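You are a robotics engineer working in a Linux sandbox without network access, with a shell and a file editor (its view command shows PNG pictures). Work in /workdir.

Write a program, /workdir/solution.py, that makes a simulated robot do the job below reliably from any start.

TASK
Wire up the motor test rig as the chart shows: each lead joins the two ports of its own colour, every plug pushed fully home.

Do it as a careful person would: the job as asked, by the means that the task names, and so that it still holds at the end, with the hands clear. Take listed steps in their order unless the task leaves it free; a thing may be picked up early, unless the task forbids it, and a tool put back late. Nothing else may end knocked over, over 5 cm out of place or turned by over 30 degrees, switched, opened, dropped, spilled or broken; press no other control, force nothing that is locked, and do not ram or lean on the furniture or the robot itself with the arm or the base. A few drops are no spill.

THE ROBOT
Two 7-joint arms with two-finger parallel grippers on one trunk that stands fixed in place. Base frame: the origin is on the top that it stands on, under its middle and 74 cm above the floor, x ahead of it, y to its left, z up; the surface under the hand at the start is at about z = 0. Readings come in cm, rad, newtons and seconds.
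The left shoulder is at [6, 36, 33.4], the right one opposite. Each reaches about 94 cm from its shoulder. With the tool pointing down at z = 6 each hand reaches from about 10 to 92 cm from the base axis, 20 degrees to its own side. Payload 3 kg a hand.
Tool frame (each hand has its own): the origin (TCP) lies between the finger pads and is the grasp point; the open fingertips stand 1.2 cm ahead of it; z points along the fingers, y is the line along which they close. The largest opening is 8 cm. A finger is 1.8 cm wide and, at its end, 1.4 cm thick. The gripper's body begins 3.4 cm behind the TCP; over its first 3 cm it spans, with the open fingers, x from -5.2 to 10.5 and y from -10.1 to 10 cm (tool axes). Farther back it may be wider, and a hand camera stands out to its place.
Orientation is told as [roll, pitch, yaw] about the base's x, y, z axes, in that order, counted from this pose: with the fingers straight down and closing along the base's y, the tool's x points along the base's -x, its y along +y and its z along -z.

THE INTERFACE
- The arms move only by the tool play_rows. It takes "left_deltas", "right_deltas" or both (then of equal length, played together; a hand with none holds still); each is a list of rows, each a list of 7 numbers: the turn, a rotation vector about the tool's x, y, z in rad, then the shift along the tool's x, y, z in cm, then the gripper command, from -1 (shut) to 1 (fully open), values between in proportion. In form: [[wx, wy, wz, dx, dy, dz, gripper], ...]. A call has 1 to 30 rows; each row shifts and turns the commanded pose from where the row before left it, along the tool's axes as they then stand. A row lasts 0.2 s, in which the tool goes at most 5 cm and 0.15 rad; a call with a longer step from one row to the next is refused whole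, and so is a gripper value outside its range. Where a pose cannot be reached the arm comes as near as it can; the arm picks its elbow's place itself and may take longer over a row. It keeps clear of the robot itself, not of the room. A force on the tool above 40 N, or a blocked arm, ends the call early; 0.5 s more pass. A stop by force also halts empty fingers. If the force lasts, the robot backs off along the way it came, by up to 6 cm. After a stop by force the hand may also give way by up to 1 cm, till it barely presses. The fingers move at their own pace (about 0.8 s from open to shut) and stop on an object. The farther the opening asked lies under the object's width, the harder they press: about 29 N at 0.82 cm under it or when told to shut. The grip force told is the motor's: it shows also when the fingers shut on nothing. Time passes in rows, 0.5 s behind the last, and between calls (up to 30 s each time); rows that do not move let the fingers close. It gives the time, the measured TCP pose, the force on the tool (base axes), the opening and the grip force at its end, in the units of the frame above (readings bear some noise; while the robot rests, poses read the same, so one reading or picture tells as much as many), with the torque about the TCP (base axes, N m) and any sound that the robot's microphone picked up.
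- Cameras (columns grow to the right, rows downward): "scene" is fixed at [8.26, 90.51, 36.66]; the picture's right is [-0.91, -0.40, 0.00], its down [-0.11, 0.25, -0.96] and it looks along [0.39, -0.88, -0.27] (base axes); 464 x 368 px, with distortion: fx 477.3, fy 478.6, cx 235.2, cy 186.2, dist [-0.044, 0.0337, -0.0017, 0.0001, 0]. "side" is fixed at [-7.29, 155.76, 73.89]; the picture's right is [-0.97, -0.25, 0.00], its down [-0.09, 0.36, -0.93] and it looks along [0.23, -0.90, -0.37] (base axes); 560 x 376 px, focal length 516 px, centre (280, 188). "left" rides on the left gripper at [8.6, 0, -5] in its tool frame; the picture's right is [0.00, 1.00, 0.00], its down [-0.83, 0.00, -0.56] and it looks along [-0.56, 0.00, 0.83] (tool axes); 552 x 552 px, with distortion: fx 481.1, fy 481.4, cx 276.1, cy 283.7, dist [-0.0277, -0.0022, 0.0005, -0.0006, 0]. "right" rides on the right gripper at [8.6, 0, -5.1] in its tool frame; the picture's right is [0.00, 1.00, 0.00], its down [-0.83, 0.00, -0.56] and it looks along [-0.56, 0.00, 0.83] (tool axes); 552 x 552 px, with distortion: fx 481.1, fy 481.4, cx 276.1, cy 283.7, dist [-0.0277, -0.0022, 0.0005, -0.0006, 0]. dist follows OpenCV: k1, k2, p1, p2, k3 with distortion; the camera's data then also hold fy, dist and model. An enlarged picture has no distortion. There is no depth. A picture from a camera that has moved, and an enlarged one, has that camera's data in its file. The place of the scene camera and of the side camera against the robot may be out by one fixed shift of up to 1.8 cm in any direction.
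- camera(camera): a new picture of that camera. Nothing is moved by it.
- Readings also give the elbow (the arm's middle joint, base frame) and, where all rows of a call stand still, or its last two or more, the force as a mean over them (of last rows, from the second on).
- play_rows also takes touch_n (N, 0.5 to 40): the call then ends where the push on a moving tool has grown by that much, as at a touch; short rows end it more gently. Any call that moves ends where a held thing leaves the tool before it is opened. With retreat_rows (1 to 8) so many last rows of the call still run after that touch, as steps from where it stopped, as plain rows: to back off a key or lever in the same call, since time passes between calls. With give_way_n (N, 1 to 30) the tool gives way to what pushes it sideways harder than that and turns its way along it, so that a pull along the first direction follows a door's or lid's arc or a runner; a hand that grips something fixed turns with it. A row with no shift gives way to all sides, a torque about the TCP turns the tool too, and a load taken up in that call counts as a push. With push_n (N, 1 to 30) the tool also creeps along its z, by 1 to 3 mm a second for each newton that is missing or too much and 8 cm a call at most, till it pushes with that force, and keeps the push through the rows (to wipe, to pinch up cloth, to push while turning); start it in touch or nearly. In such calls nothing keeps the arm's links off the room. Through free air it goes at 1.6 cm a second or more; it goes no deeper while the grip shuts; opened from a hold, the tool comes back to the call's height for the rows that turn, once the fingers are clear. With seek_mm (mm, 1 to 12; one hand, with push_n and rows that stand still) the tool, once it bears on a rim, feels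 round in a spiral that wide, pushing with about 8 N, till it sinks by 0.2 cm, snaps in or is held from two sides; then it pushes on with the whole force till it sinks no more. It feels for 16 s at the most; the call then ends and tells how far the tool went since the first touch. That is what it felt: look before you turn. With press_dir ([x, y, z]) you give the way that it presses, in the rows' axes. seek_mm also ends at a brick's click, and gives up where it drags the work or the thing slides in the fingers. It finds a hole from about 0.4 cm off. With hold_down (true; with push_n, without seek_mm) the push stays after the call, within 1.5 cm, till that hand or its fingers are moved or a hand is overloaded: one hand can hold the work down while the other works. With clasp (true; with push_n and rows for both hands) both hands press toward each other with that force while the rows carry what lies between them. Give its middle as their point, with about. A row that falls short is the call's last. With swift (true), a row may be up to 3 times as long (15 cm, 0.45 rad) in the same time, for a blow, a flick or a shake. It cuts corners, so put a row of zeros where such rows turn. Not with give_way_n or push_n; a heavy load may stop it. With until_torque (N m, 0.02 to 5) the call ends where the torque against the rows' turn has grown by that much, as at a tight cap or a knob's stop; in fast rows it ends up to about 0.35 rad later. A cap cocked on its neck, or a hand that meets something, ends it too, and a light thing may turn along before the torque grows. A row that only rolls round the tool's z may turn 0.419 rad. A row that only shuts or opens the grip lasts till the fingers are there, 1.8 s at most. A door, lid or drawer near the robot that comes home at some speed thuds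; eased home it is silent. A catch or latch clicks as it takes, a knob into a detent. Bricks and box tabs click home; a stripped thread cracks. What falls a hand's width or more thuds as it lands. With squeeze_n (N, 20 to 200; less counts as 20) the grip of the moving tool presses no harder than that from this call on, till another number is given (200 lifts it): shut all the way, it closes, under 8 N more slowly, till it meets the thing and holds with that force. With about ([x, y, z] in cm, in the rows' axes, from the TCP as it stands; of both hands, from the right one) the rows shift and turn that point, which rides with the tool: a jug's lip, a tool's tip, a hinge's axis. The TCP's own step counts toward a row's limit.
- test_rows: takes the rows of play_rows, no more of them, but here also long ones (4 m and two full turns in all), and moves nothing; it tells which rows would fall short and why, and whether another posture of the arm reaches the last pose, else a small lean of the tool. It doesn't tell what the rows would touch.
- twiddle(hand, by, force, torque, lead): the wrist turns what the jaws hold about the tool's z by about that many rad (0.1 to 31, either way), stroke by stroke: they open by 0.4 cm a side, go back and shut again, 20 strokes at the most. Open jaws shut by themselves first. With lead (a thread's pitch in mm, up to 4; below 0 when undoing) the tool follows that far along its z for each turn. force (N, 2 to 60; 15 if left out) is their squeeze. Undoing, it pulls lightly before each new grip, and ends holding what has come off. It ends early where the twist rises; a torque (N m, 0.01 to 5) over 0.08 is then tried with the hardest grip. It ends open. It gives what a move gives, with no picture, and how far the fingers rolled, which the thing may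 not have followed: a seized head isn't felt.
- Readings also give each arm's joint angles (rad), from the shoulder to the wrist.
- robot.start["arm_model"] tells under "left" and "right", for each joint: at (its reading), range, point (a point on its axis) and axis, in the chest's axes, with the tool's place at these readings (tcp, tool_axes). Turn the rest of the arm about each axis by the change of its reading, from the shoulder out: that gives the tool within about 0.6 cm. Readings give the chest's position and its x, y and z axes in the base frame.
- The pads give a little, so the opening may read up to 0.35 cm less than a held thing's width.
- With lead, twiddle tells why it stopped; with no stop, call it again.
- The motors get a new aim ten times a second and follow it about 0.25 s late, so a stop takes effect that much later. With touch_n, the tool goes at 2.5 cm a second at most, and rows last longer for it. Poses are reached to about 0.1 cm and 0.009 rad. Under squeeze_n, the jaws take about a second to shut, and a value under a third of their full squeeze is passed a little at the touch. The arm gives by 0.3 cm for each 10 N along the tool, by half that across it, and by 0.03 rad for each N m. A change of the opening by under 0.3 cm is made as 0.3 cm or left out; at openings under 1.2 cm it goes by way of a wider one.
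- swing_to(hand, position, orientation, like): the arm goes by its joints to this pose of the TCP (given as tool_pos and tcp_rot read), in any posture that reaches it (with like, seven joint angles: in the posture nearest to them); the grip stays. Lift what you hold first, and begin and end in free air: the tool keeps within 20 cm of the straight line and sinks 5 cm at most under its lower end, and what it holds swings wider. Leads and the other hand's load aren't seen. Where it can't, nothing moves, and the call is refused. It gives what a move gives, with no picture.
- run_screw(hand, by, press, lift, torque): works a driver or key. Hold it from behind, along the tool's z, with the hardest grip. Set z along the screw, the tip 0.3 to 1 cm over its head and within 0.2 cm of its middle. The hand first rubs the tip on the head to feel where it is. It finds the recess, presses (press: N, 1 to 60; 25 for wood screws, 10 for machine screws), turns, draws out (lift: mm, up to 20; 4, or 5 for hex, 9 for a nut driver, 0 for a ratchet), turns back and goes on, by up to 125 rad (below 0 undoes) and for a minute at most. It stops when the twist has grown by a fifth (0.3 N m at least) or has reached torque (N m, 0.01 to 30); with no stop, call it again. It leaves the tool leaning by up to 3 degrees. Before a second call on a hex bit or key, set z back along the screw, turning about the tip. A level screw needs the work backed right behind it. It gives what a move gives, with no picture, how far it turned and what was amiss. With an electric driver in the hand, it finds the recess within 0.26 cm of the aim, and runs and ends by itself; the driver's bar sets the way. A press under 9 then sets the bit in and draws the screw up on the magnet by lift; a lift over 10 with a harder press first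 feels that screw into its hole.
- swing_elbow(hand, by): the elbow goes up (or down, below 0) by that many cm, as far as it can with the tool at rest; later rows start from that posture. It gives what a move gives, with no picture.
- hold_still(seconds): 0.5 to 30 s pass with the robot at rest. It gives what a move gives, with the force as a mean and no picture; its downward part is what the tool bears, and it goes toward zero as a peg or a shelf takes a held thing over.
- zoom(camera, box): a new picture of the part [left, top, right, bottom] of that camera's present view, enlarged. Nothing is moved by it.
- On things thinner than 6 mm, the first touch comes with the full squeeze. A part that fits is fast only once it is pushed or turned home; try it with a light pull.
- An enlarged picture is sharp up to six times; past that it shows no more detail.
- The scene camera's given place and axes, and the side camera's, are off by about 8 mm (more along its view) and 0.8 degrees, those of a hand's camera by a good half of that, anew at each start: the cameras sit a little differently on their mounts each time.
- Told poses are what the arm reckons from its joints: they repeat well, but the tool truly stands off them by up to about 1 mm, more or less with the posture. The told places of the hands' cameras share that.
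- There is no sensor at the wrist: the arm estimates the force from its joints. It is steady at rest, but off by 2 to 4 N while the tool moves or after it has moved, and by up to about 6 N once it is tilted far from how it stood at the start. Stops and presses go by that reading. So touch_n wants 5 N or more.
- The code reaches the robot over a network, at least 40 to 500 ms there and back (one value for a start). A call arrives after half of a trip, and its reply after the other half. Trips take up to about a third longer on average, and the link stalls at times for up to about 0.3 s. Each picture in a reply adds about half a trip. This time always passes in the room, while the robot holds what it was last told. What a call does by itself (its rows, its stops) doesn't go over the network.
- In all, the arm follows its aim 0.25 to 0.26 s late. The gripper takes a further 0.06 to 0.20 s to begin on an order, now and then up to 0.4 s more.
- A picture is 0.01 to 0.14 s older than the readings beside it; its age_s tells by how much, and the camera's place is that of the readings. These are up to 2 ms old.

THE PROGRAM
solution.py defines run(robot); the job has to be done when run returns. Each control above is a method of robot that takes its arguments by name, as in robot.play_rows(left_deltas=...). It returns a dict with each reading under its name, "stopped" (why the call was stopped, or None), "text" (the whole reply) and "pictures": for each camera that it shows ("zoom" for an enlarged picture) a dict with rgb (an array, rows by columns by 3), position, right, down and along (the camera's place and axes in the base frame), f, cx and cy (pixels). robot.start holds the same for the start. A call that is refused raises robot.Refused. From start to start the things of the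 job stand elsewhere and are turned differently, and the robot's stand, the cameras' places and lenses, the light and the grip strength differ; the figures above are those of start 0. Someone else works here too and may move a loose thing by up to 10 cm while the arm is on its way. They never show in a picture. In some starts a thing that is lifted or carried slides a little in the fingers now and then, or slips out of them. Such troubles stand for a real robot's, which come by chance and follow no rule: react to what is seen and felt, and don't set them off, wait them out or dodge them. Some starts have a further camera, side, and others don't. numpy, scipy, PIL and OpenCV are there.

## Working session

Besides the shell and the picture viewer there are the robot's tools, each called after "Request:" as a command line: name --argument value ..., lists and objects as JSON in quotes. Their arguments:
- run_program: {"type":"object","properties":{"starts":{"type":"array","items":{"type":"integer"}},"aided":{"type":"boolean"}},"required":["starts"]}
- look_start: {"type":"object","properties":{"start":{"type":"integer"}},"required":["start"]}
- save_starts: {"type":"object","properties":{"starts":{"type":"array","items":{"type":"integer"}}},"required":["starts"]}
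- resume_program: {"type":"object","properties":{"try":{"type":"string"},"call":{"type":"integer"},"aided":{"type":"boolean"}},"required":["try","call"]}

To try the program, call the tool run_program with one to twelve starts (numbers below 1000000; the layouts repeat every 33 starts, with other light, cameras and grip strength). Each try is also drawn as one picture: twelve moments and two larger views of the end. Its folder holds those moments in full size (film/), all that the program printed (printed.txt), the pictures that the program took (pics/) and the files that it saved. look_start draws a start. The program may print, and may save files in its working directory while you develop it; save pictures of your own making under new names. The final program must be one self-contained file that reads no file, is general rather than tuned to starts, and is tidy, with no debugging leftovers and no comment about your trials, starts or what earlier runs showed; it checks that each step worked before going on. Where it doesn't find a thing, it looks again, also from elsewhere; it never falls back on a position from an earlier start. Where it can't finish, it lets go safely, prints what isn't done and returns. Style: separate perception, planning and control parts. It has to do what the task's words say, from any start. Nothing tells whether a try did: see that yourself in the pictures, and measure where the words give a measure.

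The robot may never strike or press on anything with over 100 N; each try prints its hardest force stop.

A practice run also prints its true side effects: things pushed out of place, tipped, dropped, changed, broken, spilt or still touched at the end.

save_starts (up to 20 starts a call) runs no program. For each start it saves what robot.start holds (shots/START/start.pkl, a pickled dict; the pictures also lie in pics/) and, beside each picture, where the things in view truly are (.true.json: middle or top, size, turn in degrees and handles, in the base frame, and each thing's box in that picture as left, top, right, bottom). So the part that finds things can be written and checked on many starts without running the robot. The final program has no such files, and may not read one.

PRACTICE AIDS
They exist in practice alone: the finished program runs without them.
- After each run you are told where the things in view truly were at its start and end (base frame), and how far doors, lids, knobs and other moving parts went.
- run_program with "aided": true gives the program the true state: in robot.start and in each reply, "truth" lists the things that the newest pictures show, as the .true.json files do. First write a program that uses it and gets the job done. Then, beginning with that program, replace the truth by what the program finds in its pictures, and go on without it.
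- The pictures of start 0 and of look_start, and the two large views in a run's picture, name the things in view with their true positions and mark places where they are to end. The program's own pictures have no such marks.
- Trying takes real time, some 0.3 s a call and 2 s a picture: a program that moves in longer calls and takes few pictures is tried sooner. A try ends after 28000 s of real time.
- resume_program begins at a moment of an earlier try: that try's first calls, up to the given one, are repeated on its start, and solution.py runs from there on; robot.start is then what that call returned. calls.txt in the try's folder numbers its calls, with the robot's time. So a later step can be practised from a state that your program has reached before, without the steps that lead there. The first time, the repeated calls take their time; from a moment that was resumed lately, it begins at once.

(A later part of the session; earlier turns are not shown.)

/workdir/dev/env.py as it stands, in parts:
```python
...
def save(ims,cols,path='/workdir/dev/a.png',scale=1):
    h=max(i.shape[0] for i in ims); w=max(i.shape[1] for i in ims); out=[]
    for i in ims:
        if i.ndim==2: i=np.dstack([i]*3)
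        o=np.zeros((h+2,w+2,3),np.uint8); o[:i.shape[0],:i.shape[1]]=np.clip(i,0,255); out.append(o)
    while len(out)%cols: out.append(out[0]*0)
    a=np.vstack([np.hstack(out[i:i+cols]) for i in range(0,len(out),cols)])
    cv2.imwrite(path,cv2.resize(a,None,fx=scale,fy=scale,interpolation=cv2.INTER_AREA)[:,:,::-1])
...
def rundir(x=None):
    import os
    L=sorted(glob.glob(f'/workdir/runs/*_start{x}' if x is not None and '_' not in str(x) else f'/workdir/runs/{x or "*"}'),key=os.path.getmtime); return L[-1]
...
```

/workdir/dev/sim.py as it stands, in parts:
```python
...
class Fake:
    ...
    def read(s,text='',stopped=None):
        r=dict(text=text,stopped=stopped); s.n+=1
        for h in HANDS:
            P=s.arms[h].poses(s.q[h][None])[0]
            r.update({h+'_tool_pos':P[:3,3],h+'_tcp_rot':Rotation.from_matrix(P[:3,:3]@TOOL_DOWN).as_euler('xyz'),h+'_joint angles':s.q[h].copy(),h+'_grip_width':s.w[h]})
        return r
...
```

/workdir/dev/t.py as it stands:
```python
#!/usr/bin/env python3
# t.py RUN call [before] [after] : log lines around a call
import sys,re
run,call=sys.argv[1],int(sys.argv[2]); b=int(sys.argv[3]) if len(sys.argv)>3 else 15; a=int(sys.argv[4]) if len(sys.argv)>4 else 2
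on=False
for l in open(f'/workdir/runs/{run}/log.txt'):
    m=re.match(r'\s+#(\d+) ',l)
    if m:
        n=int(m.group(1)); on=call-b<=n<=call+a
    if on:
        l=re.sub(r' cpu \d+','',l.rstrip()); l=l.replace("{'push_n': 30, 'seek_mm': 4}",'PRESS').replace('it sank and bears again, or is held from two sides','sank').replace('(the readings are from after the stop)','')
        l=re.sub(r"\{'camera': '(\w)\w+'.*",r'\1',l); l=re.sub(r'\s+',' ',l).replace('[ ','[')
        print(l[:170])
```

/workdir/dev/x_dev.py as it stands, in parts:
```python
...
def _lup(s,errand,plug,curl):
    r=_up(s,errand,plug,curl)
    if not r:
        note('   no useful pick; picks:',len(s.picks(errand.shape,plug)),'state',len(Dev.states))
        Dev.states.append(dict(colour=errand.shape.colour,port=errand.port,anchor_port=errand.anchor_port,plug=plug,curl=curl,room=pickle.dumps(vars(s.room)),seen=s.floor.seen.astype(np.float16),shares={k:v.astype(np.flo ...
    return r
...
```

View /workdir/dev/a.png

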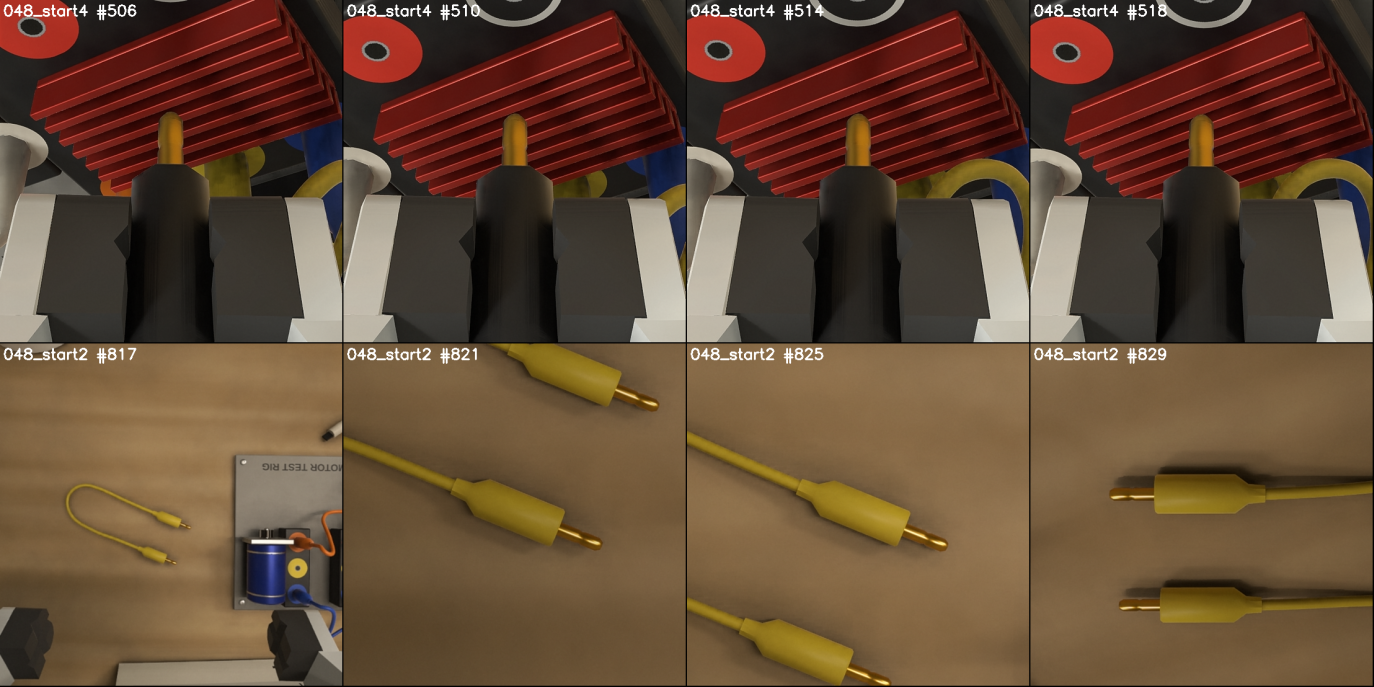

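```bash
cd /workdir && cat dev/x_film.py; ls runs/048_start2/pics | wc -l; ls runs/048_start2/pics | head -8; ls runs/048_start2/pics | tail -4; grep -c -E '#[0-9]+ (camera|zoom)' runs/048_start2/log.txt; cat dev/env.py; cat dev/f.py; cat dev/p.py
```

```text
class Film:
    def __init__(s,robot,H,h,at):
        s.r,s.H,s.h,s.ims=robot,H,h,[]
        v=View(robot.camera(camera='scene')['pictures']['scene']); s.c=v.project(np.array(at,float))
    def shot(s,tag,own=True):
        c=s.c; b=[int(c[0]-25),int(c[1]-28),int(c[0]+25),int(c[1]+22)]
        L=[s.r.zoom(camera='scene',box=b)['pictures']['zoom']['rgb']]
        if own: L.append(s.r.zoom(camera=s.h,box=[176,290,376,490])['pictures']['zoom']['rgb'])
        im=np.vstack([cv2.resize(i,(340,340),interpolation=cv2.INTER_AREA) for i in L]); cv2.putText(im,str(tag),(4,20),0,.7,(255,255,0),2); s.ims.append(im)
    def save(s,cols=4):
        L=s.ims+[0*s.ims[0]]*(-len(s.ims)%cols)
        cv2.imwrite('exp.png',np.vstack([np.hstack(L[i:i+cols]) for i in range(0,len(L),cols)])[:,:,::-1])
378
000_left.json
000_left.png
000_right.json
000_right.png
000_scene.json
000_scene.png
000_side.json
000_side.png
987_zoom.json
987_zoom.png
999_left.json
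999_left.png
185
import sys,glob,pickle,json,time
for _p in sorted(glob.glob('/workdir/src/*.py')): exec(compile(open(_p).read(),_p,'exec'))
np.set_printoptions(precision=2,suppress=True,linewidth=170)
def start(k): return pickle.load(open(f'/workdir/shots/{k}/start.pkl','rb'))
def loadpic(path):
    c=json.load(open(path[:-4]+'.json')); c['rgb']=cv2.imread(path)[:,:,::-1].copy(); return c
def survey(k):
    return pickle.load(open(sorted(glob.glob(f'/workdir/runs/*_start{k}/survey.pkl'))[-1],'rb'))
def save(ims,cols,path='/workdir/dev/a.png',scale=1):
    h=max(i.shape[0] for i in ims); w=max(i.shape[1] for i in ims); out=[]
    for i in ims:
        if i.ndim==2: i=np.dstack([i]*3)
        o=np.zeros((h+2,w+2,3),np.uint8); o[:i.shape[0],:i.shape[1]]=np.clip(i,0,255); out.append(o)
    while len(out)%cols: out.append(out[0]*0)
    a=np.vstack([np.hstack(out[i:i+cols]) for i in range(0,len(out),cols)])
    cv2.imwrite(path,cv2.resize(a,None,fx=scale,fy=scale,interpolation=cv2.INTER_AREA)[:,:,::-1])
def own_balls(tool,opening):
    b=finger_balls(opening); return apply(tool,b[:,:3]),b[:,3]+0.15
CAL=pickle.load(open('/workdir/dev/cal.pkl','rb'))
def views_of(k,tags=('over',)):
    L=survey(k); P={h:Palette(View(p,CAL[k][h][0],own_balls(T,8)),CAL[k][h][1]) for t,h,p,_,T in L if t=='mid'}
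    return [View(p,CAL[k][h][0],own_balls(T,8),P[h]) for t,h,p,_,T in L if t in tags]
def true_plugs(k):
    T={}
    for l in survey(k):
        for t in l[3]:
            if t['name'].endswith('plug'): T[(t['name'],tuple(t['centre']))]=t
    return list(T.values())

def room_of(k,V=None):
    room=Room(); room.rig=CAL[k]['left'][1]; F=Floor()
    for v in (V or views_of(k))[::-1]: F.take_in(v,room)
    room.chart=find_chart(F); return room,F
def draw_plug(im,v,sh,pose,S=1,col=(255,0,255)):
    for rings in ([(sh.pin,sh.radius),(sh.shoulder,sh.radius),(sh.neck,.25)],[(0.05,.13),(.2,.2),(sh.pin,.2)]):
        p,_=outline(v,pose,np.concatenate([ring(r,32)-b*UP for b,r in rings])); u=(v.project(apply(pose,p))+.5)*S-.5
        for x in u: cv2.circle(im,np.round(x).astype(int).tolist(),1,col,-1)
def unpack(d):
    P=None
    if d['palette']: P=Palette.__new__(Palette); P.__dict__.update(d['palette'])
    R=d['pose']; pic=dict(rgb=cv2.imdecode(d['jpg'],1)[:,:,::-1],position=R[:3,3],right=R[:3,0],down=R[:3,1],along=R[:3,2],f=d['focal'][0],fy=d['focal'][1],cx=d['centre'][0],cy=d['centre'][1],dist=d['dist'])
    return View(pic,np.eye(4),d['balls'],P)
def rundir(x=None):
    import os
    L=sorted(glob.glob(f'/workdir/runs/*_start{x}' if x is not None and '_' not in str(x) else f'/workdir/runs/{x or "*"}'),key=os.path.getmtime); return L[-1]
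def fits_of(x=None): return pickle.load(open(rundir(x)+'/fits.pkl','rb'))
exec(open('/workdir/dev/env.py').read())
# usage: f.py start[:i,j,..] ...   [-s shows shares]
ims=[]; A=[a for a in sys.argv[1:] if a[0]!='-']
for a in A:
    x,_,idx=a.partition(':'); F=fits_of(x)
    for i in ([int(j) for j in idx.split(',')] if idx else range(len(F))):
        f=F[i]; sh=PlugShape(f['colour'])
        for d in f['views'][:None if '-a' in sys.argv else 1]:
            v=unpack(d); im=np.clip(v.image*1.2,0,255); im[v.depth<v.local(f['pose'][:3,3])[2]]*=0.8
            draw_plug(im,v,sh,f['guess'],1,(0,255,0)); draw_plug(im,v,sh,f['pose']); cv2.putText(im,f'{x}:{i}',(5,25),0,.8,(255,255,255),2); ims.append(im)
            if '-s' in sys.argv: ims.append(np.dstack([v.shares[sh.colour],v.shares[sh.pin_colour],v.shares['table']*.4])*255)
save(ims,min(len(ims),4),scale=.62 if len(ims)>2 else 1)
exec(open('/workdir/dev/env.py').read())
ims=[]
idx=[int(i) for i in sys.argv[1].split(',')]
for x in sys.argv[2:]:
    rigs,V,seated=pickle.load(open(rundir(x)+'/ports.pkl','rb'))
    for i in idx:
        v=unpack(V[i-9]); im=np.clip(v.image*1.2,0,255); cv2.putText(im,f'{x}:{i}',(5,25),0,.8,(255,255,255),2); ims.append(im)
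save(ims,min(len(ims),4),scale=.62)
```

```bash
cd /workdir && cat src/c_vision.py src/d1_rig.py src/d2_colours.py src/d3_plugs.py
```

```text
# =============================================================================
# Perception
# =============================================================================

class View:
    """A picture with its camera. mount corrects the told place of a hand's camera, and
    balls (centres, radii) are parts of the robot that may be in the way."""

    def __init__(self, picture, mount=np.eye(4), balls=((), ()), palette=None):
        axes = np.column_stack([picture["right"], picture["down"], picture["along"]])
        self.told = make_pose(picture["position"], Rotation.from_matrix(axes).as_matrix())
        self.pose = self.told @ mount
        self.image = np.ascontiguousarray(picture["rgb"], np.float32)
        self.focal = np.array([picture["f"], picture.get("fy", picture["f"])])
        self.centre = np.array([picture["cx"], picture["cy"]])
        self.dist = picture.get("dist", (0, 0, 0, 0, 0))
        self.depth = self.ball_depths(self.local(np.reshape(balls[0], (-1, 3))), np.array(balls[1]))
        self.depth[:2] = self.depth[-2:] = self.depth[:, :2] = self.depth[:, -2:] = 0
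        self.shares = palette.shares(self.image) if palette else {}

    @property
    def place(self):
        return self.pose[:3, 3]

    def local(self, points):
        return (np.asarray(points, float) - self.place) @ self.pose[:3, :3]

    def ball_depths(self, centres, radii):
        """For each pixel, the depth of the nearest ball that covers it."""
        size = self.image.shape[1::-1]
        pixels = np.stack(np.meshgrid(*(np.arange(1.5, n, 4) for n in size)), -1)
        rays = unit(np.dstack([(pixels - self.centre) / self.focal, np.ones(pixels.shape[:2])]))
        along = rays @ centres.T
        covered = (along > 0) & (along ** 2 > (centres ** 2).sum(1) - radii ** 2)
        depths = np.min(np.where(covered, centres[:, 2], 1e3), -1, initial=1e3)
        return cv2.resize(np.float32(depths), size, interpolation=cv2.INTER_NEAREST)

    def scale(self, point):
        """Pixels to the cm at the point."""
        return self.focal[0] / max(self.local(point)[2], 1)

    def project(self, points):
        local = self.local(points)
        depth = np.maximum(local[..., 2], 1e-3)
        x, y = local[..., 0] / depth, local[..., 1] / depth
        k1, k2, p1, p2, k3 = self.dist
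        r2 = np.minimum(x * x + y * y, 1.5)
        radial = 1 + r2 * (k1 + r2 * (k2 + r2 * k3))
        bent = np.stack([x * radial + 2 * p1 * x * y + p2 * (r2 + 2 * x * x),
                         y * radial + 2 * p2 * x * y + p1 * (r2 + 2 * y * y)], -1)
        return np.clip(bent * self.focal + self.centre, -1e4, 1e4)

    def shows(self, points):
        """Whether the points lie in the picture, and not behind the robot."""
        depth = self.local(points)[..., 2]
        return (depth > 1) & (depth < self.sample(points, self.depth))

    def sample(self, points, image=None):
        """The picture's (or another image's) values where the points appear."""
        return lookup(self.image if image is None else image, self.project(points))


def lookup(image, pixels):
    places = np.asarray(pixels, np.float32).reshape(-1, 2)
    padded = np.resize(places, (len(places) // 512 + 1, 512, 2))
    values = cv2.remap(image, padded, None, cv2.INTER_LINEAR, borderMode=cv2.BORDER_REPLICATE)
    return values.reshape(-1, *image.shape[2:])[:len(places)].reshape(np.shape(pixels)[:-1] + image.shape[2:])


def ring(radius, count=40):
    return radius * np.array([flat(angle) for angle in np.arange(count) * 2 * np.pi / count])


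def grid(low, high, step, height):
    """Points on a level plane; x grows with the rows and y with the columns."""
    x, y = np.meshgrid(*map(np.arange, low[:2], high[:2], np.broadcast_to(step, 2)), indexing="ij")
    return np.stack([x, y, np.full_like(x, height, float)], -1)
def find_rig(view):
    """The rig's rough pose from the pattern of its ports, or None."""
    step, height = 0.1, PORT_PLACES[4, 2]
    points = grid(view.place - 30, view.place + 30, step, height)
    brightness = np.log(view.sample(points).max(-1) + 15)
    rims = np.zeros(brightness.shape, np.float32)
    for inner, outer in zip(ring((DISC_RADIUS - 0.13) / step, 16), ring((DISC_RADIUS + 0.2) / step, 16)):
        rims += np.clip(moved(brightness, inner) - moved(brightness, outer), -0.2, 0.35) / (16 * 0.35)
    rims = cv2.dilate(rims * view.shows(points), np.ones((7, 7)))[::2, ::2]
    score, pose = best_placing(rims, points[::2, ::2], PORT_PLACES, np.ones(len(PORTS)), np.arange(-180, 180, 2))
    return pose if score > 0.45 else None


def find_chart(floor):
    """The pose of the chart's foot, where the bare table ends in a straight edge, or None."""
    half = CHART_WIDTH / 2
    edge, beyond = np.linspace(1 - half, half - 1, 20), [s * (half + d) for s in (-1, 1) for d in (1, 2, 3, 4)]
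    spots = [(-0.5, y, 0) for y in edge] + [(0.5, y, 0) for y in edge] + [(0.7, y, 0) for y in beyond]
    weights = np.r_[np.ones(20), -np.ones(20), np.ones(8)]
    bare = cv2.blur((2 * floor.shares["table"] - 1) * floor.seen, (2, 2))[::2, ::2]
    score, pose = best_placing(bare, floor.points[::2, ::2], spots, weights, np.arange(-30, 31))
    return pose if score > 0.55 else None


def best_placing(image, points, spots, weights, degrees):
    """The score and the pose on the table at which the spots meet the image's highest weighted mean."""
    step, best = points[1, 0, 0] - points[0, 0, 0], (-np.inf, None)
    for pose in (turn("z", yaw * DEG) for yaw in degrees):
        score = sum(w * moved(image, spot / step) for w, spot in zip(weights, apply(pose, spots))) / len(weights)
        score = cv2.blur(score, (2, 2))
        if score.max() > best[0]:
            best = (score.max(), shifted(pose, points.reshape(-1, 3)[score.argmax()] * (1, 1, 0)))
    return best


def moved(image, by):
    """The image in which each pixel holds the value found `by` (rows, columns) away."""
    return cv2.warpAffine(image, np.float32([[1, 0, -by[1]], [0, 1, -by[0]]]), image.shape[::-1])


def locate_discs(view, places, reach):
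    """The middles of the ports' discs, which lie off their places by about one common shift
    within reach; NaN where a disc is not seen."""
    brightness = cv2.GaussianBlur(view.image.max(-1), (0, 0), 0.7)

    def snap(middles, reach, step):
        shifts = grid((-reach, -reach), (reach, reach), step, 0).reshape(-1, 1, 1, 3)
        inner, outer = (view.sample(shifts + middles[:, None] + ring(DISC_RADIUS + d, 12), brightness)
                        for d in (-0.12, 0.15))
        return middles + shifts[np.clip(np.log((inner + 15) / (outer + 15)), -0.2, 0.3).sum((1, 2)).argmax(), 0]

    rays, radii = ring(1.0), DISC_RADIUS + np.linspace(-0.16, 0.16, 33)
    terms = np.column_stack([rays[:, :2], np.ones(len(rays))])
    discs = []
    for place in snap(places, reach, 0.13):
        place = snap(place[None], 0.42, 0.07)[0]
        for _ in range(2):
            drop = -np.gradient(view.sample(place + rays[:, None] * radii[:, None], brightness), axis=1)
            drop = np.maximum(drop - 0.5 * drop.max(1, keepdims=True), 0) + 1e-9
            fit, misses = robust_fit(terms, drop @ radii / drop.sum(1), 0.015)
            place = place + (*fit[:2], 0)
        good = np.mean(np.abs(misses) < 0.035) > 0.7 and view.shows(place + 1.2 * rays).all()
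        discs.append(place if good else np.full(3, np.nan))
    return np.array(discs)


def robust_fit(terms, values, scale):
    """Linear least squares that heeds outliers little: the factors and what is left over."""
    weights = np.ones(len(values))
    for widening in (8, 4, 2, 1, 1, 1):
        factors = np.linalg.lstsq(terms * weights[:, None], values * weights, rcond=None)[0]
        misses = values - terms @ factors
        weights = (1 + (misses / (scale * widening)) ** 2) ** -0.5
    return factors, misses


def calibrate(views, rig):
    """The camera's mount and the rig's pose that fit the ports in all views of one hand."""
    spread = np.array([0.5, 0.5, 0.5, 0.012, 0.012, 0.012, 2, 2, 0.05, 1e-3, 1e-3, 0.05])
    values = np.zeros(12)

    def places(x):
        for view in views:
            view.pose = view.told @ small_pose(x[:6])
        return apply(rig @ small_pose(x[6:]), PORT_PLACES)

    def misfit(x):
        ports = places(x)
        errors = [view.project(ports[seen]) - pixels for view, (seen, pixels) in zip(views, sightings)]
        return np.r_[np.concatenate(errors).ravel() / 3, x / spread]

    for reach in (2.6, 0.26):
        ports, sightings = places(values), []
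        for view in views:
            discs = locate_discs(view, ports, reach)
            seen = np.isfinite(discs[:, 0])
            seen &= seen.sum() >= 5
            sightings.append((seen, view.project(discs[seen])))
        if sum(seen.any() for seen, _ in sightings) < 3:
            raise Trouble("too few ports were seen")
        fit = least_squares(misfit, values, x_scale=spread, loss="soft_l1", f_scale=0.7)
        values = fit.x
    places(values)
    return small_pose(values[:6]), rig @ small_pose(values[6:])
def chroma(rgb):
    """log(R/G) and log(B/G), which shade and brightness leave nearly alone."""
    logs = np.log(rgb + 8)
    return logs[..., ::2] - logs[..., 1:2]


def lightness(rgb):
    return np.log(rgb + 8).mean(-1)


def soft_step(x):
    return 0.5 + 0.5 * np.tanh(x)


class Palette:
    """How one camera shows colours, gauged on the rig's grey plate and on the table around it."""

    HUES = {"red": (0.89, -0.11), "orange": (0.53, -0.71), "yellow": (0.09, -0.94), "blue": (-0.32, 0.68)}

    def __init__(self, view, rig):
        plate = view.sample(apply(rig, grid((-10, -10), (-6, 0), 0.5, RIG_PLATE[1][2]).reshape(-1, 3)))
        around = apply(rig, grid((-24, -20), (5, 26), 0.7, 0).reshape(-1, 3))
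        table = view.sample(around[view.shows(around) & (box_distance(apply(inverse(rig), around), *RIG_PLATE) > 1)])
        self.grey = np.median(chroma(plate), 0)
        self.tints = {"grey": np.zeros(2), "table": np.median(chroma(table), 0) - self.grey, **self.HUES}
        self.level = np.median(lightness(table))

    def port_colour(self, view, place):
        face = np.median(view.sample(place + ring(0.62)), 0)
        name = min(["grey", *self.HUES], key=lambda name: length(chroma(face) - self.grey - self.tints[name]))
        if name == "grey":
            return "white" if lightness(face) > self.level else "black"
        return name

    def shares(self, image):
        """For each colour, how far each pixel has it (0 to 1)."""
        image = cv2.GaussianBlur(image, (0, 0), 0.7)
        tint = chroma(image) - self.grey.astype(np.float32)
        clipped = soft_step((image - 245) / 5)
        fits = {}
        for name, centre in self.tints.items():
            strength = np.clip(tint @ unit(centre) / length(centre), 0.7, 1.5) if name in self.HUES else np.float32(1)
            misses = tint - strength[..., None] * np.float32(centre)
            misses[..., 0] *= 1 - clipped[..., 0] * (misses[..., 0] < 0)
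            misses[..., 1] *= 1 - 0.4 * clipped[..., 1] * (misses[..., 1] > 0)
            fits[name] = 1 / (0.006 + (misses ** 2).sum(-1, dtype=np.float32)) ** 2
        total = sum(fits.values())
        shares = {name: fit / total for name, fit in fits.items()}
        light = lightness(image) - self.level
        nearby = [cv2.GaussianBlur(cv2.resize(a, (24, 24), interpolation=cv2.INTER_AREA), (0, 0), 1.5)
                  for a in (light * shares["table"], shares["table"] + 0.03)]
        light -= cv2.resize(nearby[0] / nearby[1], light.shape[::-1])
        shares["white"] = shares["grey"] * soft_step((light + 0.05) / 0.25)
        dark = shares["table"] * soft_step((-0.55 - light) / 0.15)
        shares["black"] = shares["grey"] * soft_step((-0.3 - light) / 0.25) + dark
        shares["table"] -= dark
        shares["brass"] = shares["yellow"] + shares["orange"]
        return {name: np.float32(share) for name, share in shares.items()}


class Floor:
    """A map of the colours on the table, as they were last seen."""

    STEP = 0.2

    def __init__(self):
        self.points = grid((-6, -54), (70, 50), self.STEP, 0.2)
        self.seen = np.zeros(self.points.shape[:2], np.float32)
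        self.shares = {name: 0 * self.seen for name in ("table", *COLOURS)}

    def take_in(self, view, room):
        shown = view.shows(self.points)
        points = self.points[shown]
        self.seen[shown] = 1
        beyond_rig = room.rig_distance(points) > 0.6
        for name, share in self.shares.items():
            share[shown] = view.sample(points, view.shares[name]) * (beyond_rig | (name not in ("black", "white")))

    def forget(self, colour):
        self.shares[colour][:] = 0

    def cover(self):
        """Maps of what the leads cover, and of what their plugs do."""
        leads = sum(self.shares[colour] for colour in COLOURS)
        return leads, cv2.morphologyEx(leads, cv2.MORPH_OPEN, np.ones((3, 3)))

    def crowding(self, colour):
        """A map of how near the other leads lie (0 to 1); what was never seen counts half."""
        leads = np.float32(sum(self.shares[name] for name in COLOURS if name != colour) > 0.55)
        leads = cv2.morphologyEx(leads, cv2.MORPH_OPEN, np.ones((2, 1))) + cv2.morphologyEx(
            leads, cv2.MORPH_OPEN, np.ones((1, 2)))
        gaps = self.STEP * cv2.distanceTransform(np.uint8(leads == 0), cv2.DIST_L2, 3)
        return np.maximum(np.clip((3.5 - gaps) / 2, 0, 1), 0.5 - 0.5 * self.seen)

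    def strands(self, colour):
        """Places where a lead runs straight for a while, and the angle at which it runs."""
        share, yaws = self.shares[colour], np.arange(0, 180, 10) * DEG
        places = self.points[(share > 0.6) & (cv2.blur(share, (2, 2)) > 0.5)]
        strip = grid((-1.2, -0.9), (1.21, 0.91), 0.3, 0)
        profiles = np.array([self.sample(places[:, None, None] + apply(turn("z", yaw), strip), share).mean(1)
                             for yaw in yaws]).reshape(len(yaws), len(places), strip.shape[1])
        scores = profiles @ np.array([-1, -0.2, 0.1, 1, 0.1, -0.2, -1])
        strands = []
        for i in np.argsort(-scores.max(0)):
            if scores[:, i].max() > 0.6 and all(length(places[i] - place) > 1.2 for place, _ in strands):
                strands.append((places[i], yaws[scores[:, i].argmax()]))
        return strands

    def sample(self, points, image):
        return lookup(image, (points - self.points[0, 0])[..., 1::-1] / self.STEP)

    def curl(self, shape, plug):
        """The level direction, square to a lying plug, in which the rest of its lead lies."""
        ahead = unit(plug[:3, 2] * (1, 1, 0))
        aside = np.cross(UP, ahead)
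        spots = grid((-13, 1.2), (0, 6), 0.2, 0).reshape(-1, 3)
        sides = [self.sample(plug[:3, 3] + spots[:, :1] * ahead + side * spots[:, 1:2] * aside,
                             self.shares[shape.colour]).mean() for side in (1, -1)]
        return aside if sides[0] > sides[1] else -aside
def lying_poses(middles, yaws, shape, slopes=0.0):
    """Plug poses with the body's middle at these places; the pin points along the yaw."""
    yaws, slopes = np.broadcast_arrays(yaws, slopes)
    poses = np.tile(np.eye(4), (len(yaws), 1, 1))
    poses[:, :3, :3] = Rotation.from_euler("yz", np.column_stack([-90 * DEG - slopes, yaws + np.pi])).as_matrix()
    poses[:, :3, 3] = middles + shape.middle * poses[:, :3, 2]
    return poses


def plug_scores(view, shape, poses):
    """How much the picture looks like a plug at each pose (1 at best), and how much of it is in view."""
    tips, axes = poses[:, None, :3, 3], poses[:, None, :3, 2]
    across = unit(np.cross(axes, tips - view.place))

    def share(colour, stations, widths, peak=False):
        aside = np.array([side * w for w in widths for side in (-1, 1)])[:, None]
        points = (tips - np.reshape(stations, (-1, 1)) * axes)[:, :, None] + aside * across[:, None]
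        seen = view.shows(points)
        values = view.sample(points, view.shares[colour]) * seen
        if peak:
            return values.max(2).mean(1)
        return values.sum((1, 2)) / (seen.sum((1, 2)) + 0.5)

    colour, r = shape.colour, shape.radius
    stations = np.linspace(shape.pin + 0.2, shape.shoulder - 0.15, 5)
    body = share(colour, stations, (0.12, r - 0.17))
    pin = share(shape.pin_colour, np.linspace(0.15, shape.pin - 0.3, 3), (0.1,), peak=True)
    cable = share(colour, shape.end + np.array([0.1, 0.8, 1.2]), (0.08, 0.3), peak=True)
    flanks = share(colour, stations, (r + 0.22, r + 0.45))
    ends = share(colour, (shape.pin - 0.7, shape.pin - 0.4, shape.neck + 0.15, shape.end), (r,))
    ahead = share(colour, (-0.4, -0.8), (0.08, 0.3), peak=True)
    score = body * (0.62 + 0.2 * pin + 0.18 * cable) - 0.7 * flanks - 0.35 * ends - 0.12 * ahead
    return score, view.shows(tips - stations[:, None] * axes).mean(1)


def polish(score, start, spread, random, rounds=5, count=120):
    """Climb from start to the values that score best, by ever narrower random trials."""
    best = np.array(start, float)
    for narrowing in 0.55 ** np.arange(rounds):
        trials = best + np.vstack([0 * best, random.normal(0, narrowing, (count, len(best))) * spread])
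        scores = score(trials)
        best = trials[scores.argmax()]
    return best, scores.max()


def find_plugs(view, shape, room, least=0.5):
    """(score, pose) of the plugs of one colour that lie in view, the best first."""
    points = grid(view.place - 32, view.place + 32, 0.2, 0)
    points[..., 2] = room.floor_height(points) + shape.radius
    share = view.sample(points, view.shares[shape.colour]) * view.shows(points)
    blobs = cv2.GaussianBlur(share, (0, 0), 1.5) - cv2.GaussianBlur(share, (0, 0), 6)
    ridge = (blobs > 0.25) & (blobs > cv2.dilate(blobs, np.ones((3, 3))) - 0.04)
    middles = points[ridge][np.argsort(-blobs[ridge])]
    middles = middles[room.in_sight(middles, view.place)][:1000]
    yaws = np.arange(0, 360, 15) * DEG
    scores = np.array([plug_scores(view, shape, lying_poses(middles, np.full(len(middles), yaw), shape))[0]
                       for yaw in yaws]).reshape(len(yaws), -1) if len(middles) else np.zeros((1, 1))
    random, found = np.random.default_rng(0), []
    while scores.max() > 0.6 * least and len(found) < 6:
        yaw, index = np.unravel_index(scores.argmax(), scores.shape)
        middle = middles[index]
        scores[:, length(middles - middle) < 1.0] = 0

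        def poses(x):
            return lying_poses(middle + x[:, :3], x[:, 3], shape)

        x, score = max((polish(lambda x: np.prod(plug_scores(view, shape, poses(x)), 0),
                               (0, 0, 0, yaws[yaw] + half), (0.2, 0.2, 0, 0.1), random) for half in (0, np.pi)),
                       key=lambda result: result[1])
        found.append((score, poses(x[None])[0]))
    return distinct([(score, pose) for score, pose in found if score > least], shape)


def distinct(found, shape):
    """The best of each cluster of (score, pose), the best first."""
    kept = []
    for score, pose in sorted(found, key=lambda plug: -plug[0]):
        if all(length(shape.centre(pose) - shape.centre(near)) > 1.1 for _, near in kept):
            kept.append((score, pose))
    return kept


def outline(view, pose, corners, spacing=0.08):
    """Points (in the plug's frame) on the outline of a convex part, with the outline's outward normals."""
    pixels = view.project(apply(pose, corners))
    hull = cv2.convexHull(np.float32(pixels), returnPoints=False)[:, 0]
    hull = np.r_[hull, hull[0]]
    sides = np.diff(pixels[hull], axis=0)
    way = np.r_[0, np.cumsum(length(sides))]
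    marks = np.arange(0, way[-1], spacing * view.scale(pose[:3, 3]))
    normals = unit(sides[np.searchsorted(way, marks, "right") - 1, ::-1] * (1, -1))
    return np.column_stack([np.interp(marks, way, corners[hull, i]) for i in range(3)]), normals


def plug_edges(view, shape, pose, bladed):
    """For each of the plug's parts: the points of its outline, their normals, and whether it is the blade."""
    def turned(*rings):
        return np.concatenate([ring(radius, 8 if bladed else 32) - behind * UP for behind, radius in rings])

    def before(behind, corners):
        points, normals = outline(view, pose, corners)
        return points[-points[:, 2] < behind], normals[-points[:, 2] < behind], False

    face, eye = (shape.pin, shape.radius), apply(inverse(pose), view.place)
    yield before(shape.neck - 0.05, turned(face, (shape.shoulder, shape.radius), (shape.neck, 0.25)))
    if unit(eye)[2] > 0.25:
        yield before(shape.neck, turned(face))
    if not shape.keyed:
        yield before(shape.pin - 0.35, turned((0.05, 0.13), (0.2, 0.2), (shape.pin, 0.2)))
    elif bladed:
        for corners in blade_faces(shape, eye):
            points, normals = outline(view, pose, corners, 0.05)
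            to_face = (shape.pin + points[:, 2:]) / (points[:, 2:] - eye[2])
            hidden = length((points + to_face * (eye - points))[:, :2]) < shape.radius + 0.05
            free = ~(hidden & (eye[2] < -shape.pin)) & (points[:, 2] > 0.08 - shape.pin)
            yield points[free], normals[free], True


def blade_faces(shape, eye):
    """The corners of those faces of a blade that are well seen from a place in the plug's frame."""
    signs, middle = np.array(list(itertools.product((-1, 1), repeat=3))), -shape.pin / 2 * UP
    corners = middle + signs * (BLADE_WIDTH, BLADE_THICKNESS, shape.pin) / 2
    return [corners[signs[:, axis] * facing > 0] for axis, facing in enumerate(unit(eye - middle))
            if abs(facing) > 0.05 and (axis < 2 or facing > 0)]


def edge_strengths(view, pixels, width, from_dark):
    """How clearly the colour changes, or turns lighter, at each of the pixels, which run in rows (0 to 1)."""
    profiles = np.pad(np.log(lookup(view.image, pixels) + 8), ((0, 0), (width, width), (0, 0)), "edge")
    sums = np.cumsum(profiles, 1)
    steps = (sums[:, 2 * width:] + sums[:, :-2 * width] - 2 * sums[:, width:-width]) / (0.55 * width)
    return np.tanh(length(np.maximum(steps, 0) if from_dark else steps))


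def edge_terms(view, shape, pose, reach, freedoms):
    """For points on the plug's outline: how a small move of the plug shifts them outward, their normals,
    and how far out the picture has the edge (cm; NaN where it has none)."""
    scale, offsets, rows = view.scale(shape.centre(pose)), np.linspace(-1, 1, 41) * (reach + 0.06), []
    spacing = offsets[1] - offsets[0]
    for points, normals, is_blade in plug_edges(view, shape, pose, freedoms == 6):
        shown = view.shows(apply(pose, points))
        points, normals = points[shown], normals[shown]
        pixels = view.project(apply(pose, points))
        steps = edge_strengths(view, pixels[:, None] + normals[:, None] * offsets[:, None] * scale,
                               max(int((0.07 if freedoms == 6 else 0.11) / spacing), 3), is_blade)
        at = np.clip((steps - 0.2 * np.abs(offsets) / reach).argmax(1), 1, len(offsets) - 2)
        before, peak, after = (np.take_along_axis(steps, at[:, None] + d, 1)[:, 0] for d in (-1, 0, 1))
        fraction = np.clip((before - after) / np.minimum(2 * (before + after - 2 * peak), -1e-6), -0.5, 0.5)
        found = np.where(peak > 0.35, offsets[at] + (fraction + 0.5) * spacing, np.nan)
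        moves = [view.project(apply(pose @ shape.nudge(0.01 * axis), points)) - pixels for axis in np.eye(freedoms)]
        rows.append(((np.array(moves) * normals).sum(-1).T / (0.01 * scale), normals, found))
    return [np.concatenate(column) for column in zip(*rows)]


def fit_outline(views, doubts, shape, guess, spread, first=0.0, reaches=(0.45, 0.35, 0.22, 0.15, 0.12)):
    """Lay the plug's outline on the pictures. doubts tells by how much each view may be shifted (cm), and
    spread by how much the guess may be off (as in PlugShape.nudge; a sixth value brings in the blade).
    Gives the pose and, for each view, by how much the outline's points miss their edges."""
    count = len(spread)
    values = np.r_[first + np.zeros(count), np.zeros(3 * len(views))]
    spread = np.r_[spread, np.ravel([(doubt, doubt, 0.03) for doubt in doubts])]
    for reach in reaches:
        terms, misses, pose = [], [], guess @ shape.nudge(values[:count])
        for view, at in zip(views, itertools.count(count, 3)):
            slide = values[at:at + 2] @ view.pose[:3, :2].T
            moves, normals, found = edge_terms(view, shape, shifted(pose, slide), reach, count)
            terms.append(np.pad(moves, ((0, 0), (0, 3 * len(views)))))
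            terms[-1][:, at:at + 3] = np.column_stack([normals, np.ones(len(normals))])
            misses.append(found - values[at + 2])
        valid = np.isfinite(np.concatenate(misses))
        all_terms, all_misses = np.concatenate(terms)[valid], np.concatenate(misses)[valid]
        change = np.zeros(len(values))
        for noise in reach * np.array([1, 0.5, 0.3, 0.2, 0.15]):
            weights = 1 / (0.05 ** 2 * (1 + ((all_misses - all_terms @ change) / noise) ** 2))
            change = np.linalg.solve(all_terms.T * weights @ all_terms + np.diag(spread ** -2.0),
                                     all_terms.T * weights @ all_misses - values / spread ** 2)
        values += change
    misses = [np.nan_to_num(miss - term @ change, nan=1) for term, miss in zip(terms, misses)]
    return guess @ shape.nudge(values[:count]), misses


def fit_plug(*arguments):
    """Like fit_outline, but gives for each view the share of the outline that fits."""
    pose, misses = fit_outline(*arguments)
    return pose, [np.sum(np.abs(miss) < 0.045) / (len(miss) + 10) for miss in misses]


def fit_blade(views, doubts, shape, guess, spread):
    """The pose of a plug with a blade, whose roll may be any, and the share of its outline that fits."""
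    def fitted(start, *steps):
        mix = (inverse(start) @ guess)[:3, :3] ** 2
        turned = np.sqrt(np.r_[mix @ np.square(spread[:3]), mix[:2, :2] @ np.square(spread[3:]), 0.05])
        pose, misses = fit_outline(views, doubts, shape, start, turned, *steps)
        hits = np.exp(-(np.concatenate(misses) / 0.025) ** 2)
        return -np.sum(hits - 0.2), pose, hits.mean()

    _, rough, _ = ranked(fitted(guess @ turn("z", roll)) for roll in np.arange(-90, 90, 15) * DEG)[0]
    return ranked(fitted(rough @ turn("z", roll), 0.0, (0.08, 0.06, 0.04))
                  for roll in np.arange(-45, 46, 5) * DEG)[0][1:]


def squared(hold):
    """The hold turned about the plug's axis till the plug's y lies along the tool's."""
    return hold @ turn("z", np.arctan2(-hold[1, 0], hold[1, 1]))


def track_plug(view, doubt, shape, hold, spread):
    """Like fit_plug in one view, for a held plug, which may have slid; all is in the tool's frame."""
    guess = squared(hold)

    def score(trials):
        poses = np.array([guess @ shape.nudge(values) for values in trials])
        return plug_scores(view, shape, poses)[0] - 0.01 * ((trials / spread) ** 2).sum(1)

    rough, _ = polish(score, np.zeros(5), np.array(spread), np.random.default_rng(0), count=250)
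    near, far = (fit_plug([view], [doubt], shape, guess, spread, first) for first in (0.0, rough))
    pose, (fit,) = far if far[1][0] > near[1][0] + 0.1 else near
    return pose @ inverse(guess) @ hold, fit


def track_blade(views, shape, hold):
    """Like fit_blade, for a held plug; of the two rolls that look alike, it keeps to the hold's."""
    seen, fit = fit_blade(views, [0.02] * len(views), shape, squared(hold), (0.25, 0.15, 0.25, 0.03, 0.15))
    return seen @ turn("z", np.pi * (seen[:3, 0] @ hold[:3, 0] < 0)), fit


def locate_resting_plug(views, shape, guess, room):
    """A plug's pose from a view from above and others from the side, and the share of its outline
    that fits. Unless they show otherwise, it lies flat."""
    middle, yaw = shape.centre(guess), np.arctan2(guess[1, 2], guess[0, 2])
    ray, doubts = views[0].place - middle, [1e-3] + [0.05] * (len(views) - 1)
    rises, slopes = grid((-0.6, -48 * DEG), (3.5, 49 * DEG), (0.15, 6 * DEG), 0).reshape(-1, 3).T[:2]
    options = []
    for pointing in (yaw, yaw + np.pi):
        poses = lying_poses(middle + rises[:, None] * ray / ray[2], pointing, shape, slopes)
        scores = sum(plug_scores(view, shape, poses)[0] for view in views) - 0.05 * (np.abs(rises) + np.abs(slopes))
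        free, fits = fit_plug(views, doubts, shape, poses[scores.argmax()], (0.3, 0.3, 0.4, 0.15, 0.15))
        centre = shape.centre(free)
        rest = room.floor_height(centre) + shape.radius
        level = lying_poses((*centre[:2], rest), [np.arctan2(free[1, 2], free[0, 2])], shape)[0]
        level, level_fits = fit_plug(views, doubts, shape, level, (0.04, 0.4, 0.4, 0.1, 0.02))
        raised = (abs(free[2, 2]) > 0.08 or centre[2] > rest + 0.2) and sum(fits) > sum(level_fits) + 0.08
        pose, fits = (free, fits) if raised else (level, level_fits)
        likeness = sum(plug_scores(view, shape, pose[None])[0][0] for view in views)
        options.append((sum(fits) + likeness, pose, np.mean(fits)))
    return max(options, key=lambda option: option[0])[1:]


def resting_roll(views, shape, plug):
    """By how much a lying plug has to be turned about its axis to have its blade as the views show it."""
    seen, _ = fit_blade(views, [1e-3] + [0.05] * (len(views) - 1), shape, plug, (0.05, 0.05, 0.05, 0.02, 0.02))
    return np.arctan2(seen[:3, 0] @ plug[:3, 1], seen[:3, 0] @ plug[:3, 0])
```

```bash
cd /workdir && cat > dev/q.py <<'E'
exec(open('/workdir/dev/env.py').read())
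ims=[]; A=[a for a in sys.argv[1:] if a[0]!='-']
for a in A:
    x,_,ns=a.partition(':'); d=rundir(x)
    for n in ns.split(','):
        lo,_,hi=n.partition('-')
        for k in range(int(lo),int(hi or lo)+1):
            for p in glob.glob(f'{d}/pics/{k:03d}_*.png'):
                im=cv2.imread(p)[:,:,::-1].copy(); im=cv2.resize(im,None,fx=552/max(im.shape),fy=552/max(im.shape),interpolation=cv2.INTER_AREA); im=np.clip(im*1.15,0,255).astype(np.uint8); cv2.putText(im,f'{x[-8:]} #{k}',(5,25),0,.8,(255,255,255),2); ims.append(im)
big='-b' in sys.argv
save(ims,min(3 if big else 4,len(ims)),scale=.85 if big else .62)
E
dev/t.py 048_start9 447 45 16 | grep -v -e zoom -e 'fit ' | head -70
```

```text
 #402 t653 swin l [43.35 -9.15 14.54] [10 21 -103] w 3.53 F [1. -0. -0.]
 #403 t654 swin l [45.18 -21.78 6.31] [0 13 -103] w 3.53 F [-1. 0. 1.]
 #405 t656 play l [45.34 -21. 2.47] [0 12 -103] w 2.04 F [-1. 0. 2.]
 #406 t657 play l [45.29 -20.94 2.4 ] [0 11 -103] w 2.06 F [-2. 0. 18.]
TROUBLE blue lead: the left hand did not get there (out of reach)
> recover
> set_down left
 #407 t658 play l [45.15 -21.14 3.59] [0 12 -103] w 2.04 F [0. 1. -1.]
TROUBLE the left hand did not get there (out of reach)
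 #408 t661 swin l [40.68 1.37 18.95] [4 27 -171] w 2.04 F [2. -0. 0.]
 #409 t663 swin l [37. 37.03 44.05] [0 0 -90] w 2.04 F [0. -0. -1.]
> set_down right
> connect blue>0
> pick_up blue>0
> choose_pick blue>0
> look_for blue>0
 #410 t666 swin r [45.22 -27.93 33.87] [14 17 35] w 7.98 F [-1. -0. -0.]
 #411 t667 swin r [47.13 -21.93 25.05] [0 34 0] w 7.98 F [-2. -1. -1.]
 #412 camera r
 #415 t671 swin r [45.96 -23.6 20.76] [0 12 78] w 7.98 F [-0. 1. -1.]
 #416 t673 swin r [47.91 -23.8 18.14] [0 7 137] w 7.98 F [-3. 1. 0.]
 #417 t674 swin r [50.96 -23.23 17.04] [0 0 168] w 7.98 F [-3. 0. -1.]
 #419 t677 play r [50.96 -23.23 17.05] [0 0 168] w 3.55 F [-3. 0. -1.]
 #420 t679 swin r [49.44 -25.72 23.81] [-3 -23 77] w 3.55 F [-2. 1. -2.]
 #421 t682 swin r [47.96 -25.8 22.12] [21 -10 1] w 3.55 F [-2. 1. -2.]
 #422 t684 swin r [45.72 -23.67 11.38] [10 18 -81] w 3.55 F [-3. -0. -1.]
 #423 t685 swin r [45.1 -22.38 6.22] [0 19 -103] w 3.55 F [-1. 0. -1.]
 #425 t686 play r [45.4 -21.22 2.5 ] [0 18 -103] w 1.95 F [-3. -0. 2.]
 #426 t688 play r [45.42 -21.19 2.45] [-1 18 -103] w 2.02 F [-8. -7. 34.]
TROUBLE blue lead: the right hand did not get there (out of reach)
> recover
> set_down left
> set_down right
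 #427 t689 play r [45.31 -21.6 3.5 ] [0 19 -103] w 1.95 F [-1. -0. -3.]
TROUBLE the right hand did not get there (out of reach)
 #428 t691 swin r [42.03 -27.92 19.52] [31 10 -18] w 1.95 F [-0. 0. -4.]
 #429 t693 swin r [38.07 -35.05 38.63] [5 -10 70] w 1.95 F [-2. 1. -1.]
 #430 t694 swin r [36.94 -37.02 44.01] [0 0 90] w 1.95 F [-1. 0. -1.]
> connect blue>0
> pick_up blue>0
> choose_pick blue>0
> look_for blue>0
 #431 t696 play r [36.98 -37.01 43.99] [0 0 90] w 7.98 F [-0. -1. -2.]
 #432 t698 swin r [46.64 -28.25 34.53] [14 17 36] w 7.98 F [-2. 1. -2.]
 #433 t700 swin r [49.47 -22.01 25.06] [0 34 0] w 7.98 F [-1. -0. -1.]
 #434 camera r
 #437 t703 swin r [47.64 -23.54 23.49] [15 12 64] w 7.98 F [-1. 0. -0.]
 #438 t705 swin r [47.67 -24.12 20.02] [6 -1 123] w 7.98 F [-2. 1. -2.]
 #439 t707 swin r [48.4 -24.07 17.1 ] [0 0 157] w 7.98 F [-2. 1. -0.]
 #441 t710 swin r [37. -37.03 43.99] [0 0 90] w 7.98 F [-2. -0. -1.]
 #442 t711 play l [37.02 37.02 44.02] [0 0 -90] w 3.53 F [0. -0. -1.]
 #443 t714 swin l [41.91 -9.02 13.8 ] [2 6 -110] w 3.53 F [2. -0. -0.]
 #444 t715 swin l [43.36 -20.51 6.32] [0 1 -114] w 3.53 F [1. 1. 1.]
 #446 t717 play l [43.45 -20.36 2.36] [0 0 -114] w 2.04 F [0. -0. 0.]
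 #447 t718 play l [43.46 -20.37 2.24] [1 -1 -114] w 1.95 F [-2. 6. 18.]
TROUBLE blue lead: the left hand did not get there (out of reach)
> recover
> set_down left
 #448 t719 play l [43.39 -20.28 3.67] [0 0 -114] w 2.04 F [-0. 0. -1.]
TROUBLE the left hand did not get there (out of reach)
 #449 t721 swin l [40.66 2.7 19.82] [4 14 -107] w 2.04 F [-2. 0. 0.]
 #450 t724 swin l [36.93 36.99 44.01] [0 0 -90] w 2.04 F [-0. 0. 1.]
> set_down right
> connect blue>0
> pick_up blue>0
> choose_pick blue>0
> look_for blue>0
 #451 t726 swin r [46.79 -28.22 34.35] [14 17 35] w 7.98 F [-1. 0. -0.]
 #452 t728 swin r [49.52 -22.1 25. ] [0 34 0] w 7.98 F [-0. 0. -1.]
 #453 camera r
```

```bash
cd /workdir && for s in 0 2 4 5 8 9; do echo "== $s"; grep -E '^(> (connect|rearrange|unplug|pinch_up|check_ports)|TROUBLE|   curl|   no useful)|pop|thud' runs/048_start$s/log.txt | sed -e 's/ cpu.*//' -e 's/TROUBLE [a-z]* lead: /!/' -e 's/> connect //' -e 's/^ *\(#[0-9]*\).*heard: /\1 /' -e 's/no useful pick; //' | cut -c1-40 | tr '\n' ';' | tr -s ' '; echo; done
```

```text
== 0
white>9; curl 193;white>8;!the left arm found no way back;white>8;orange>2; curl 158;orange>5;blue>0; curl 209;!the right arm was stopped (stopped (rig;#338 pop;> check_ports;blue>3; picks: 0 state 0;!no plug can be taken where it lies;> rearrange blue>3;> unplug blue 0;#373 pop; curl 240;blue>3;yellow>1; picks: 0 state 1; picks: 0 state 2;!no plug can be taken where it lies;> rearrange yellow>1;> pinch_up yellow;yellow>1; curl 236;yellow>4; picks: 0 state 3;!no plug can be taken where it lies;> rearrange yellow>4;> unplug yellow 1;#524 pop; curl 195;!the plug did not snap in;yellow>1; curl 269;yellow>4;!the grasp missed;black>11; curl 74;black>6;red>10; curl 187;red>7;> check_ports;
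== 2
white>9; curl 153;white>8;!the plug did not snap in;white>8; picks: 0 state 0;!no plug can be taken where it lies;> rearrange white>8;> unplug white 9;#292 pop; curl 160;white>8; picks: 0 state 1;!no plug can be taken where it lies;> rearrange white>8;> unplug white 9;#341 pop; curl 160;!the plug sits badly in the fingers;orange>2; curl 201;orange>5; picks: 0 state 2; picks: 0 state 3;!no plug can be taken where it lies;> rearrange orange>5;> unplug orange 2;#511 pop; curl 200;orange>5;blue>0; curl 209;blue>3;yellow>1; curl 248;yellow>4;black>11; curl 74;black>6;!the plug did not snap in;black>6;!the grasp missed;TROUBLE the left hand did not get there ;black>6;!the plug sits badly in the fingers;black>6;!no plug can be taken where it lies;red>10; curl 188;red>7;> check_ports;
== 4
white>9; curl 157;white>8;orange>2; curl 158;orange>5;blue>0; curl 238;blue>3;yellow>1; curl 265;yellow>4;black>11; curl 188;black>6;!the plug did not snap in;#530 thud, thud;black>6;red>10; curl 76;red>7;> check_ports;
== 5
white>9; curl 202;white>8;orange>2; curl 318;orange>5; picks: 0 state 0;!no plug can be taken where it lies;> rearrange orange>5;> unplug orange 2;#254 pop; curl 320;orange>5;blue>0; curl 254;blue>3;yellow>1; curl 254;yellow>4;black>11; curl 81;!the left hand did not get there (stoppe;black>11; curl 180;black>6; picks: 0 state 1; picks: 0 state 2;!no plug can be taken where it lies;> rearrange black>6;> unplug black 11;#611 pop; curl 135;!the plug did not snap in;black>11; curl 166;black>6; picks: 0 state 3;!no plug can be taken where it lies;red>10; curl 38;red>7;> check_ports;
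== 8
white>9; curl 161;white>8;orange>2; curl 172;orange>5;!the right arm found no way back;orange>5; picks: 0 state 0;!no plug can be taken where it lies;> rearrange orange>5;> unplug orange 2;#368 pop; curl 170;orange>5;blue>0; curl 236;blue>3;yellow>1; curl 234;yellow>4;!the plug did not snap in;yellow>4; picks: 0 state 1; picks: 0 state 2;!no plug can be taken where it lies;> rearrange yellow>4;> unplug yellow 1;#632 pop; curl 185;!the plug sits badly in the fingers;TROUBLE the left hand did not get there ;TROUBLE the left hand did not get there ;yellow>1; curl 252;yellow>4; picks: 0 state 3; picks: 0 state 4;!no plug can be taken where it lies;black>11;!the left hand did not get there (stoppe;black>11; curl 187;black>6;red>10; curl 76;red>7;> check_ports;
== 9
white>9; curl 198;white>8;orange>2; curl 187;orange>5; picks: 0 state 0;!no plug can be taken where it lies;> rearrange orange>5;> unplug orange 2;#284 pop; curl 190;orange>5; picks: 0 state 1; picks: 0 state 2;!no plug can be taken where it lies;> rearrange orange>5;> unplug orange 2;#311 pop; curl 190;orange>5; picks: 0 state 3;!no plug can be taken where it lies;> rearrange orange>5;> unplug orange 2;#338 pop; curl 190;orange>5;blue>0;!the left hand did not get there (out of;TROUBLE the left hand did not get there ;blue>0;!the right hand did not get there (out o;TROUBLE the right hand did not get there;blue>0;!the left hand did not get there (out of;TROUBLE the left hand did not get there ;blue>0; picks: 0 state 4; picks: 0 state 5;!no plug can be taken where it lies;yellow>1; curl 218;yellow>4;!the right hand did not get there (stopp;yellow>4;black>11; curl 71;black>6;red>10; curl 53;!the plug sits badly in the fingers;red>10; curl 188;red>7; picks: 0 state 6;!no plug can be taken where it lies;> rearrange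 red>7;> unplug red 10;#785 pop; curl 205;red>7;> check_ports;
```

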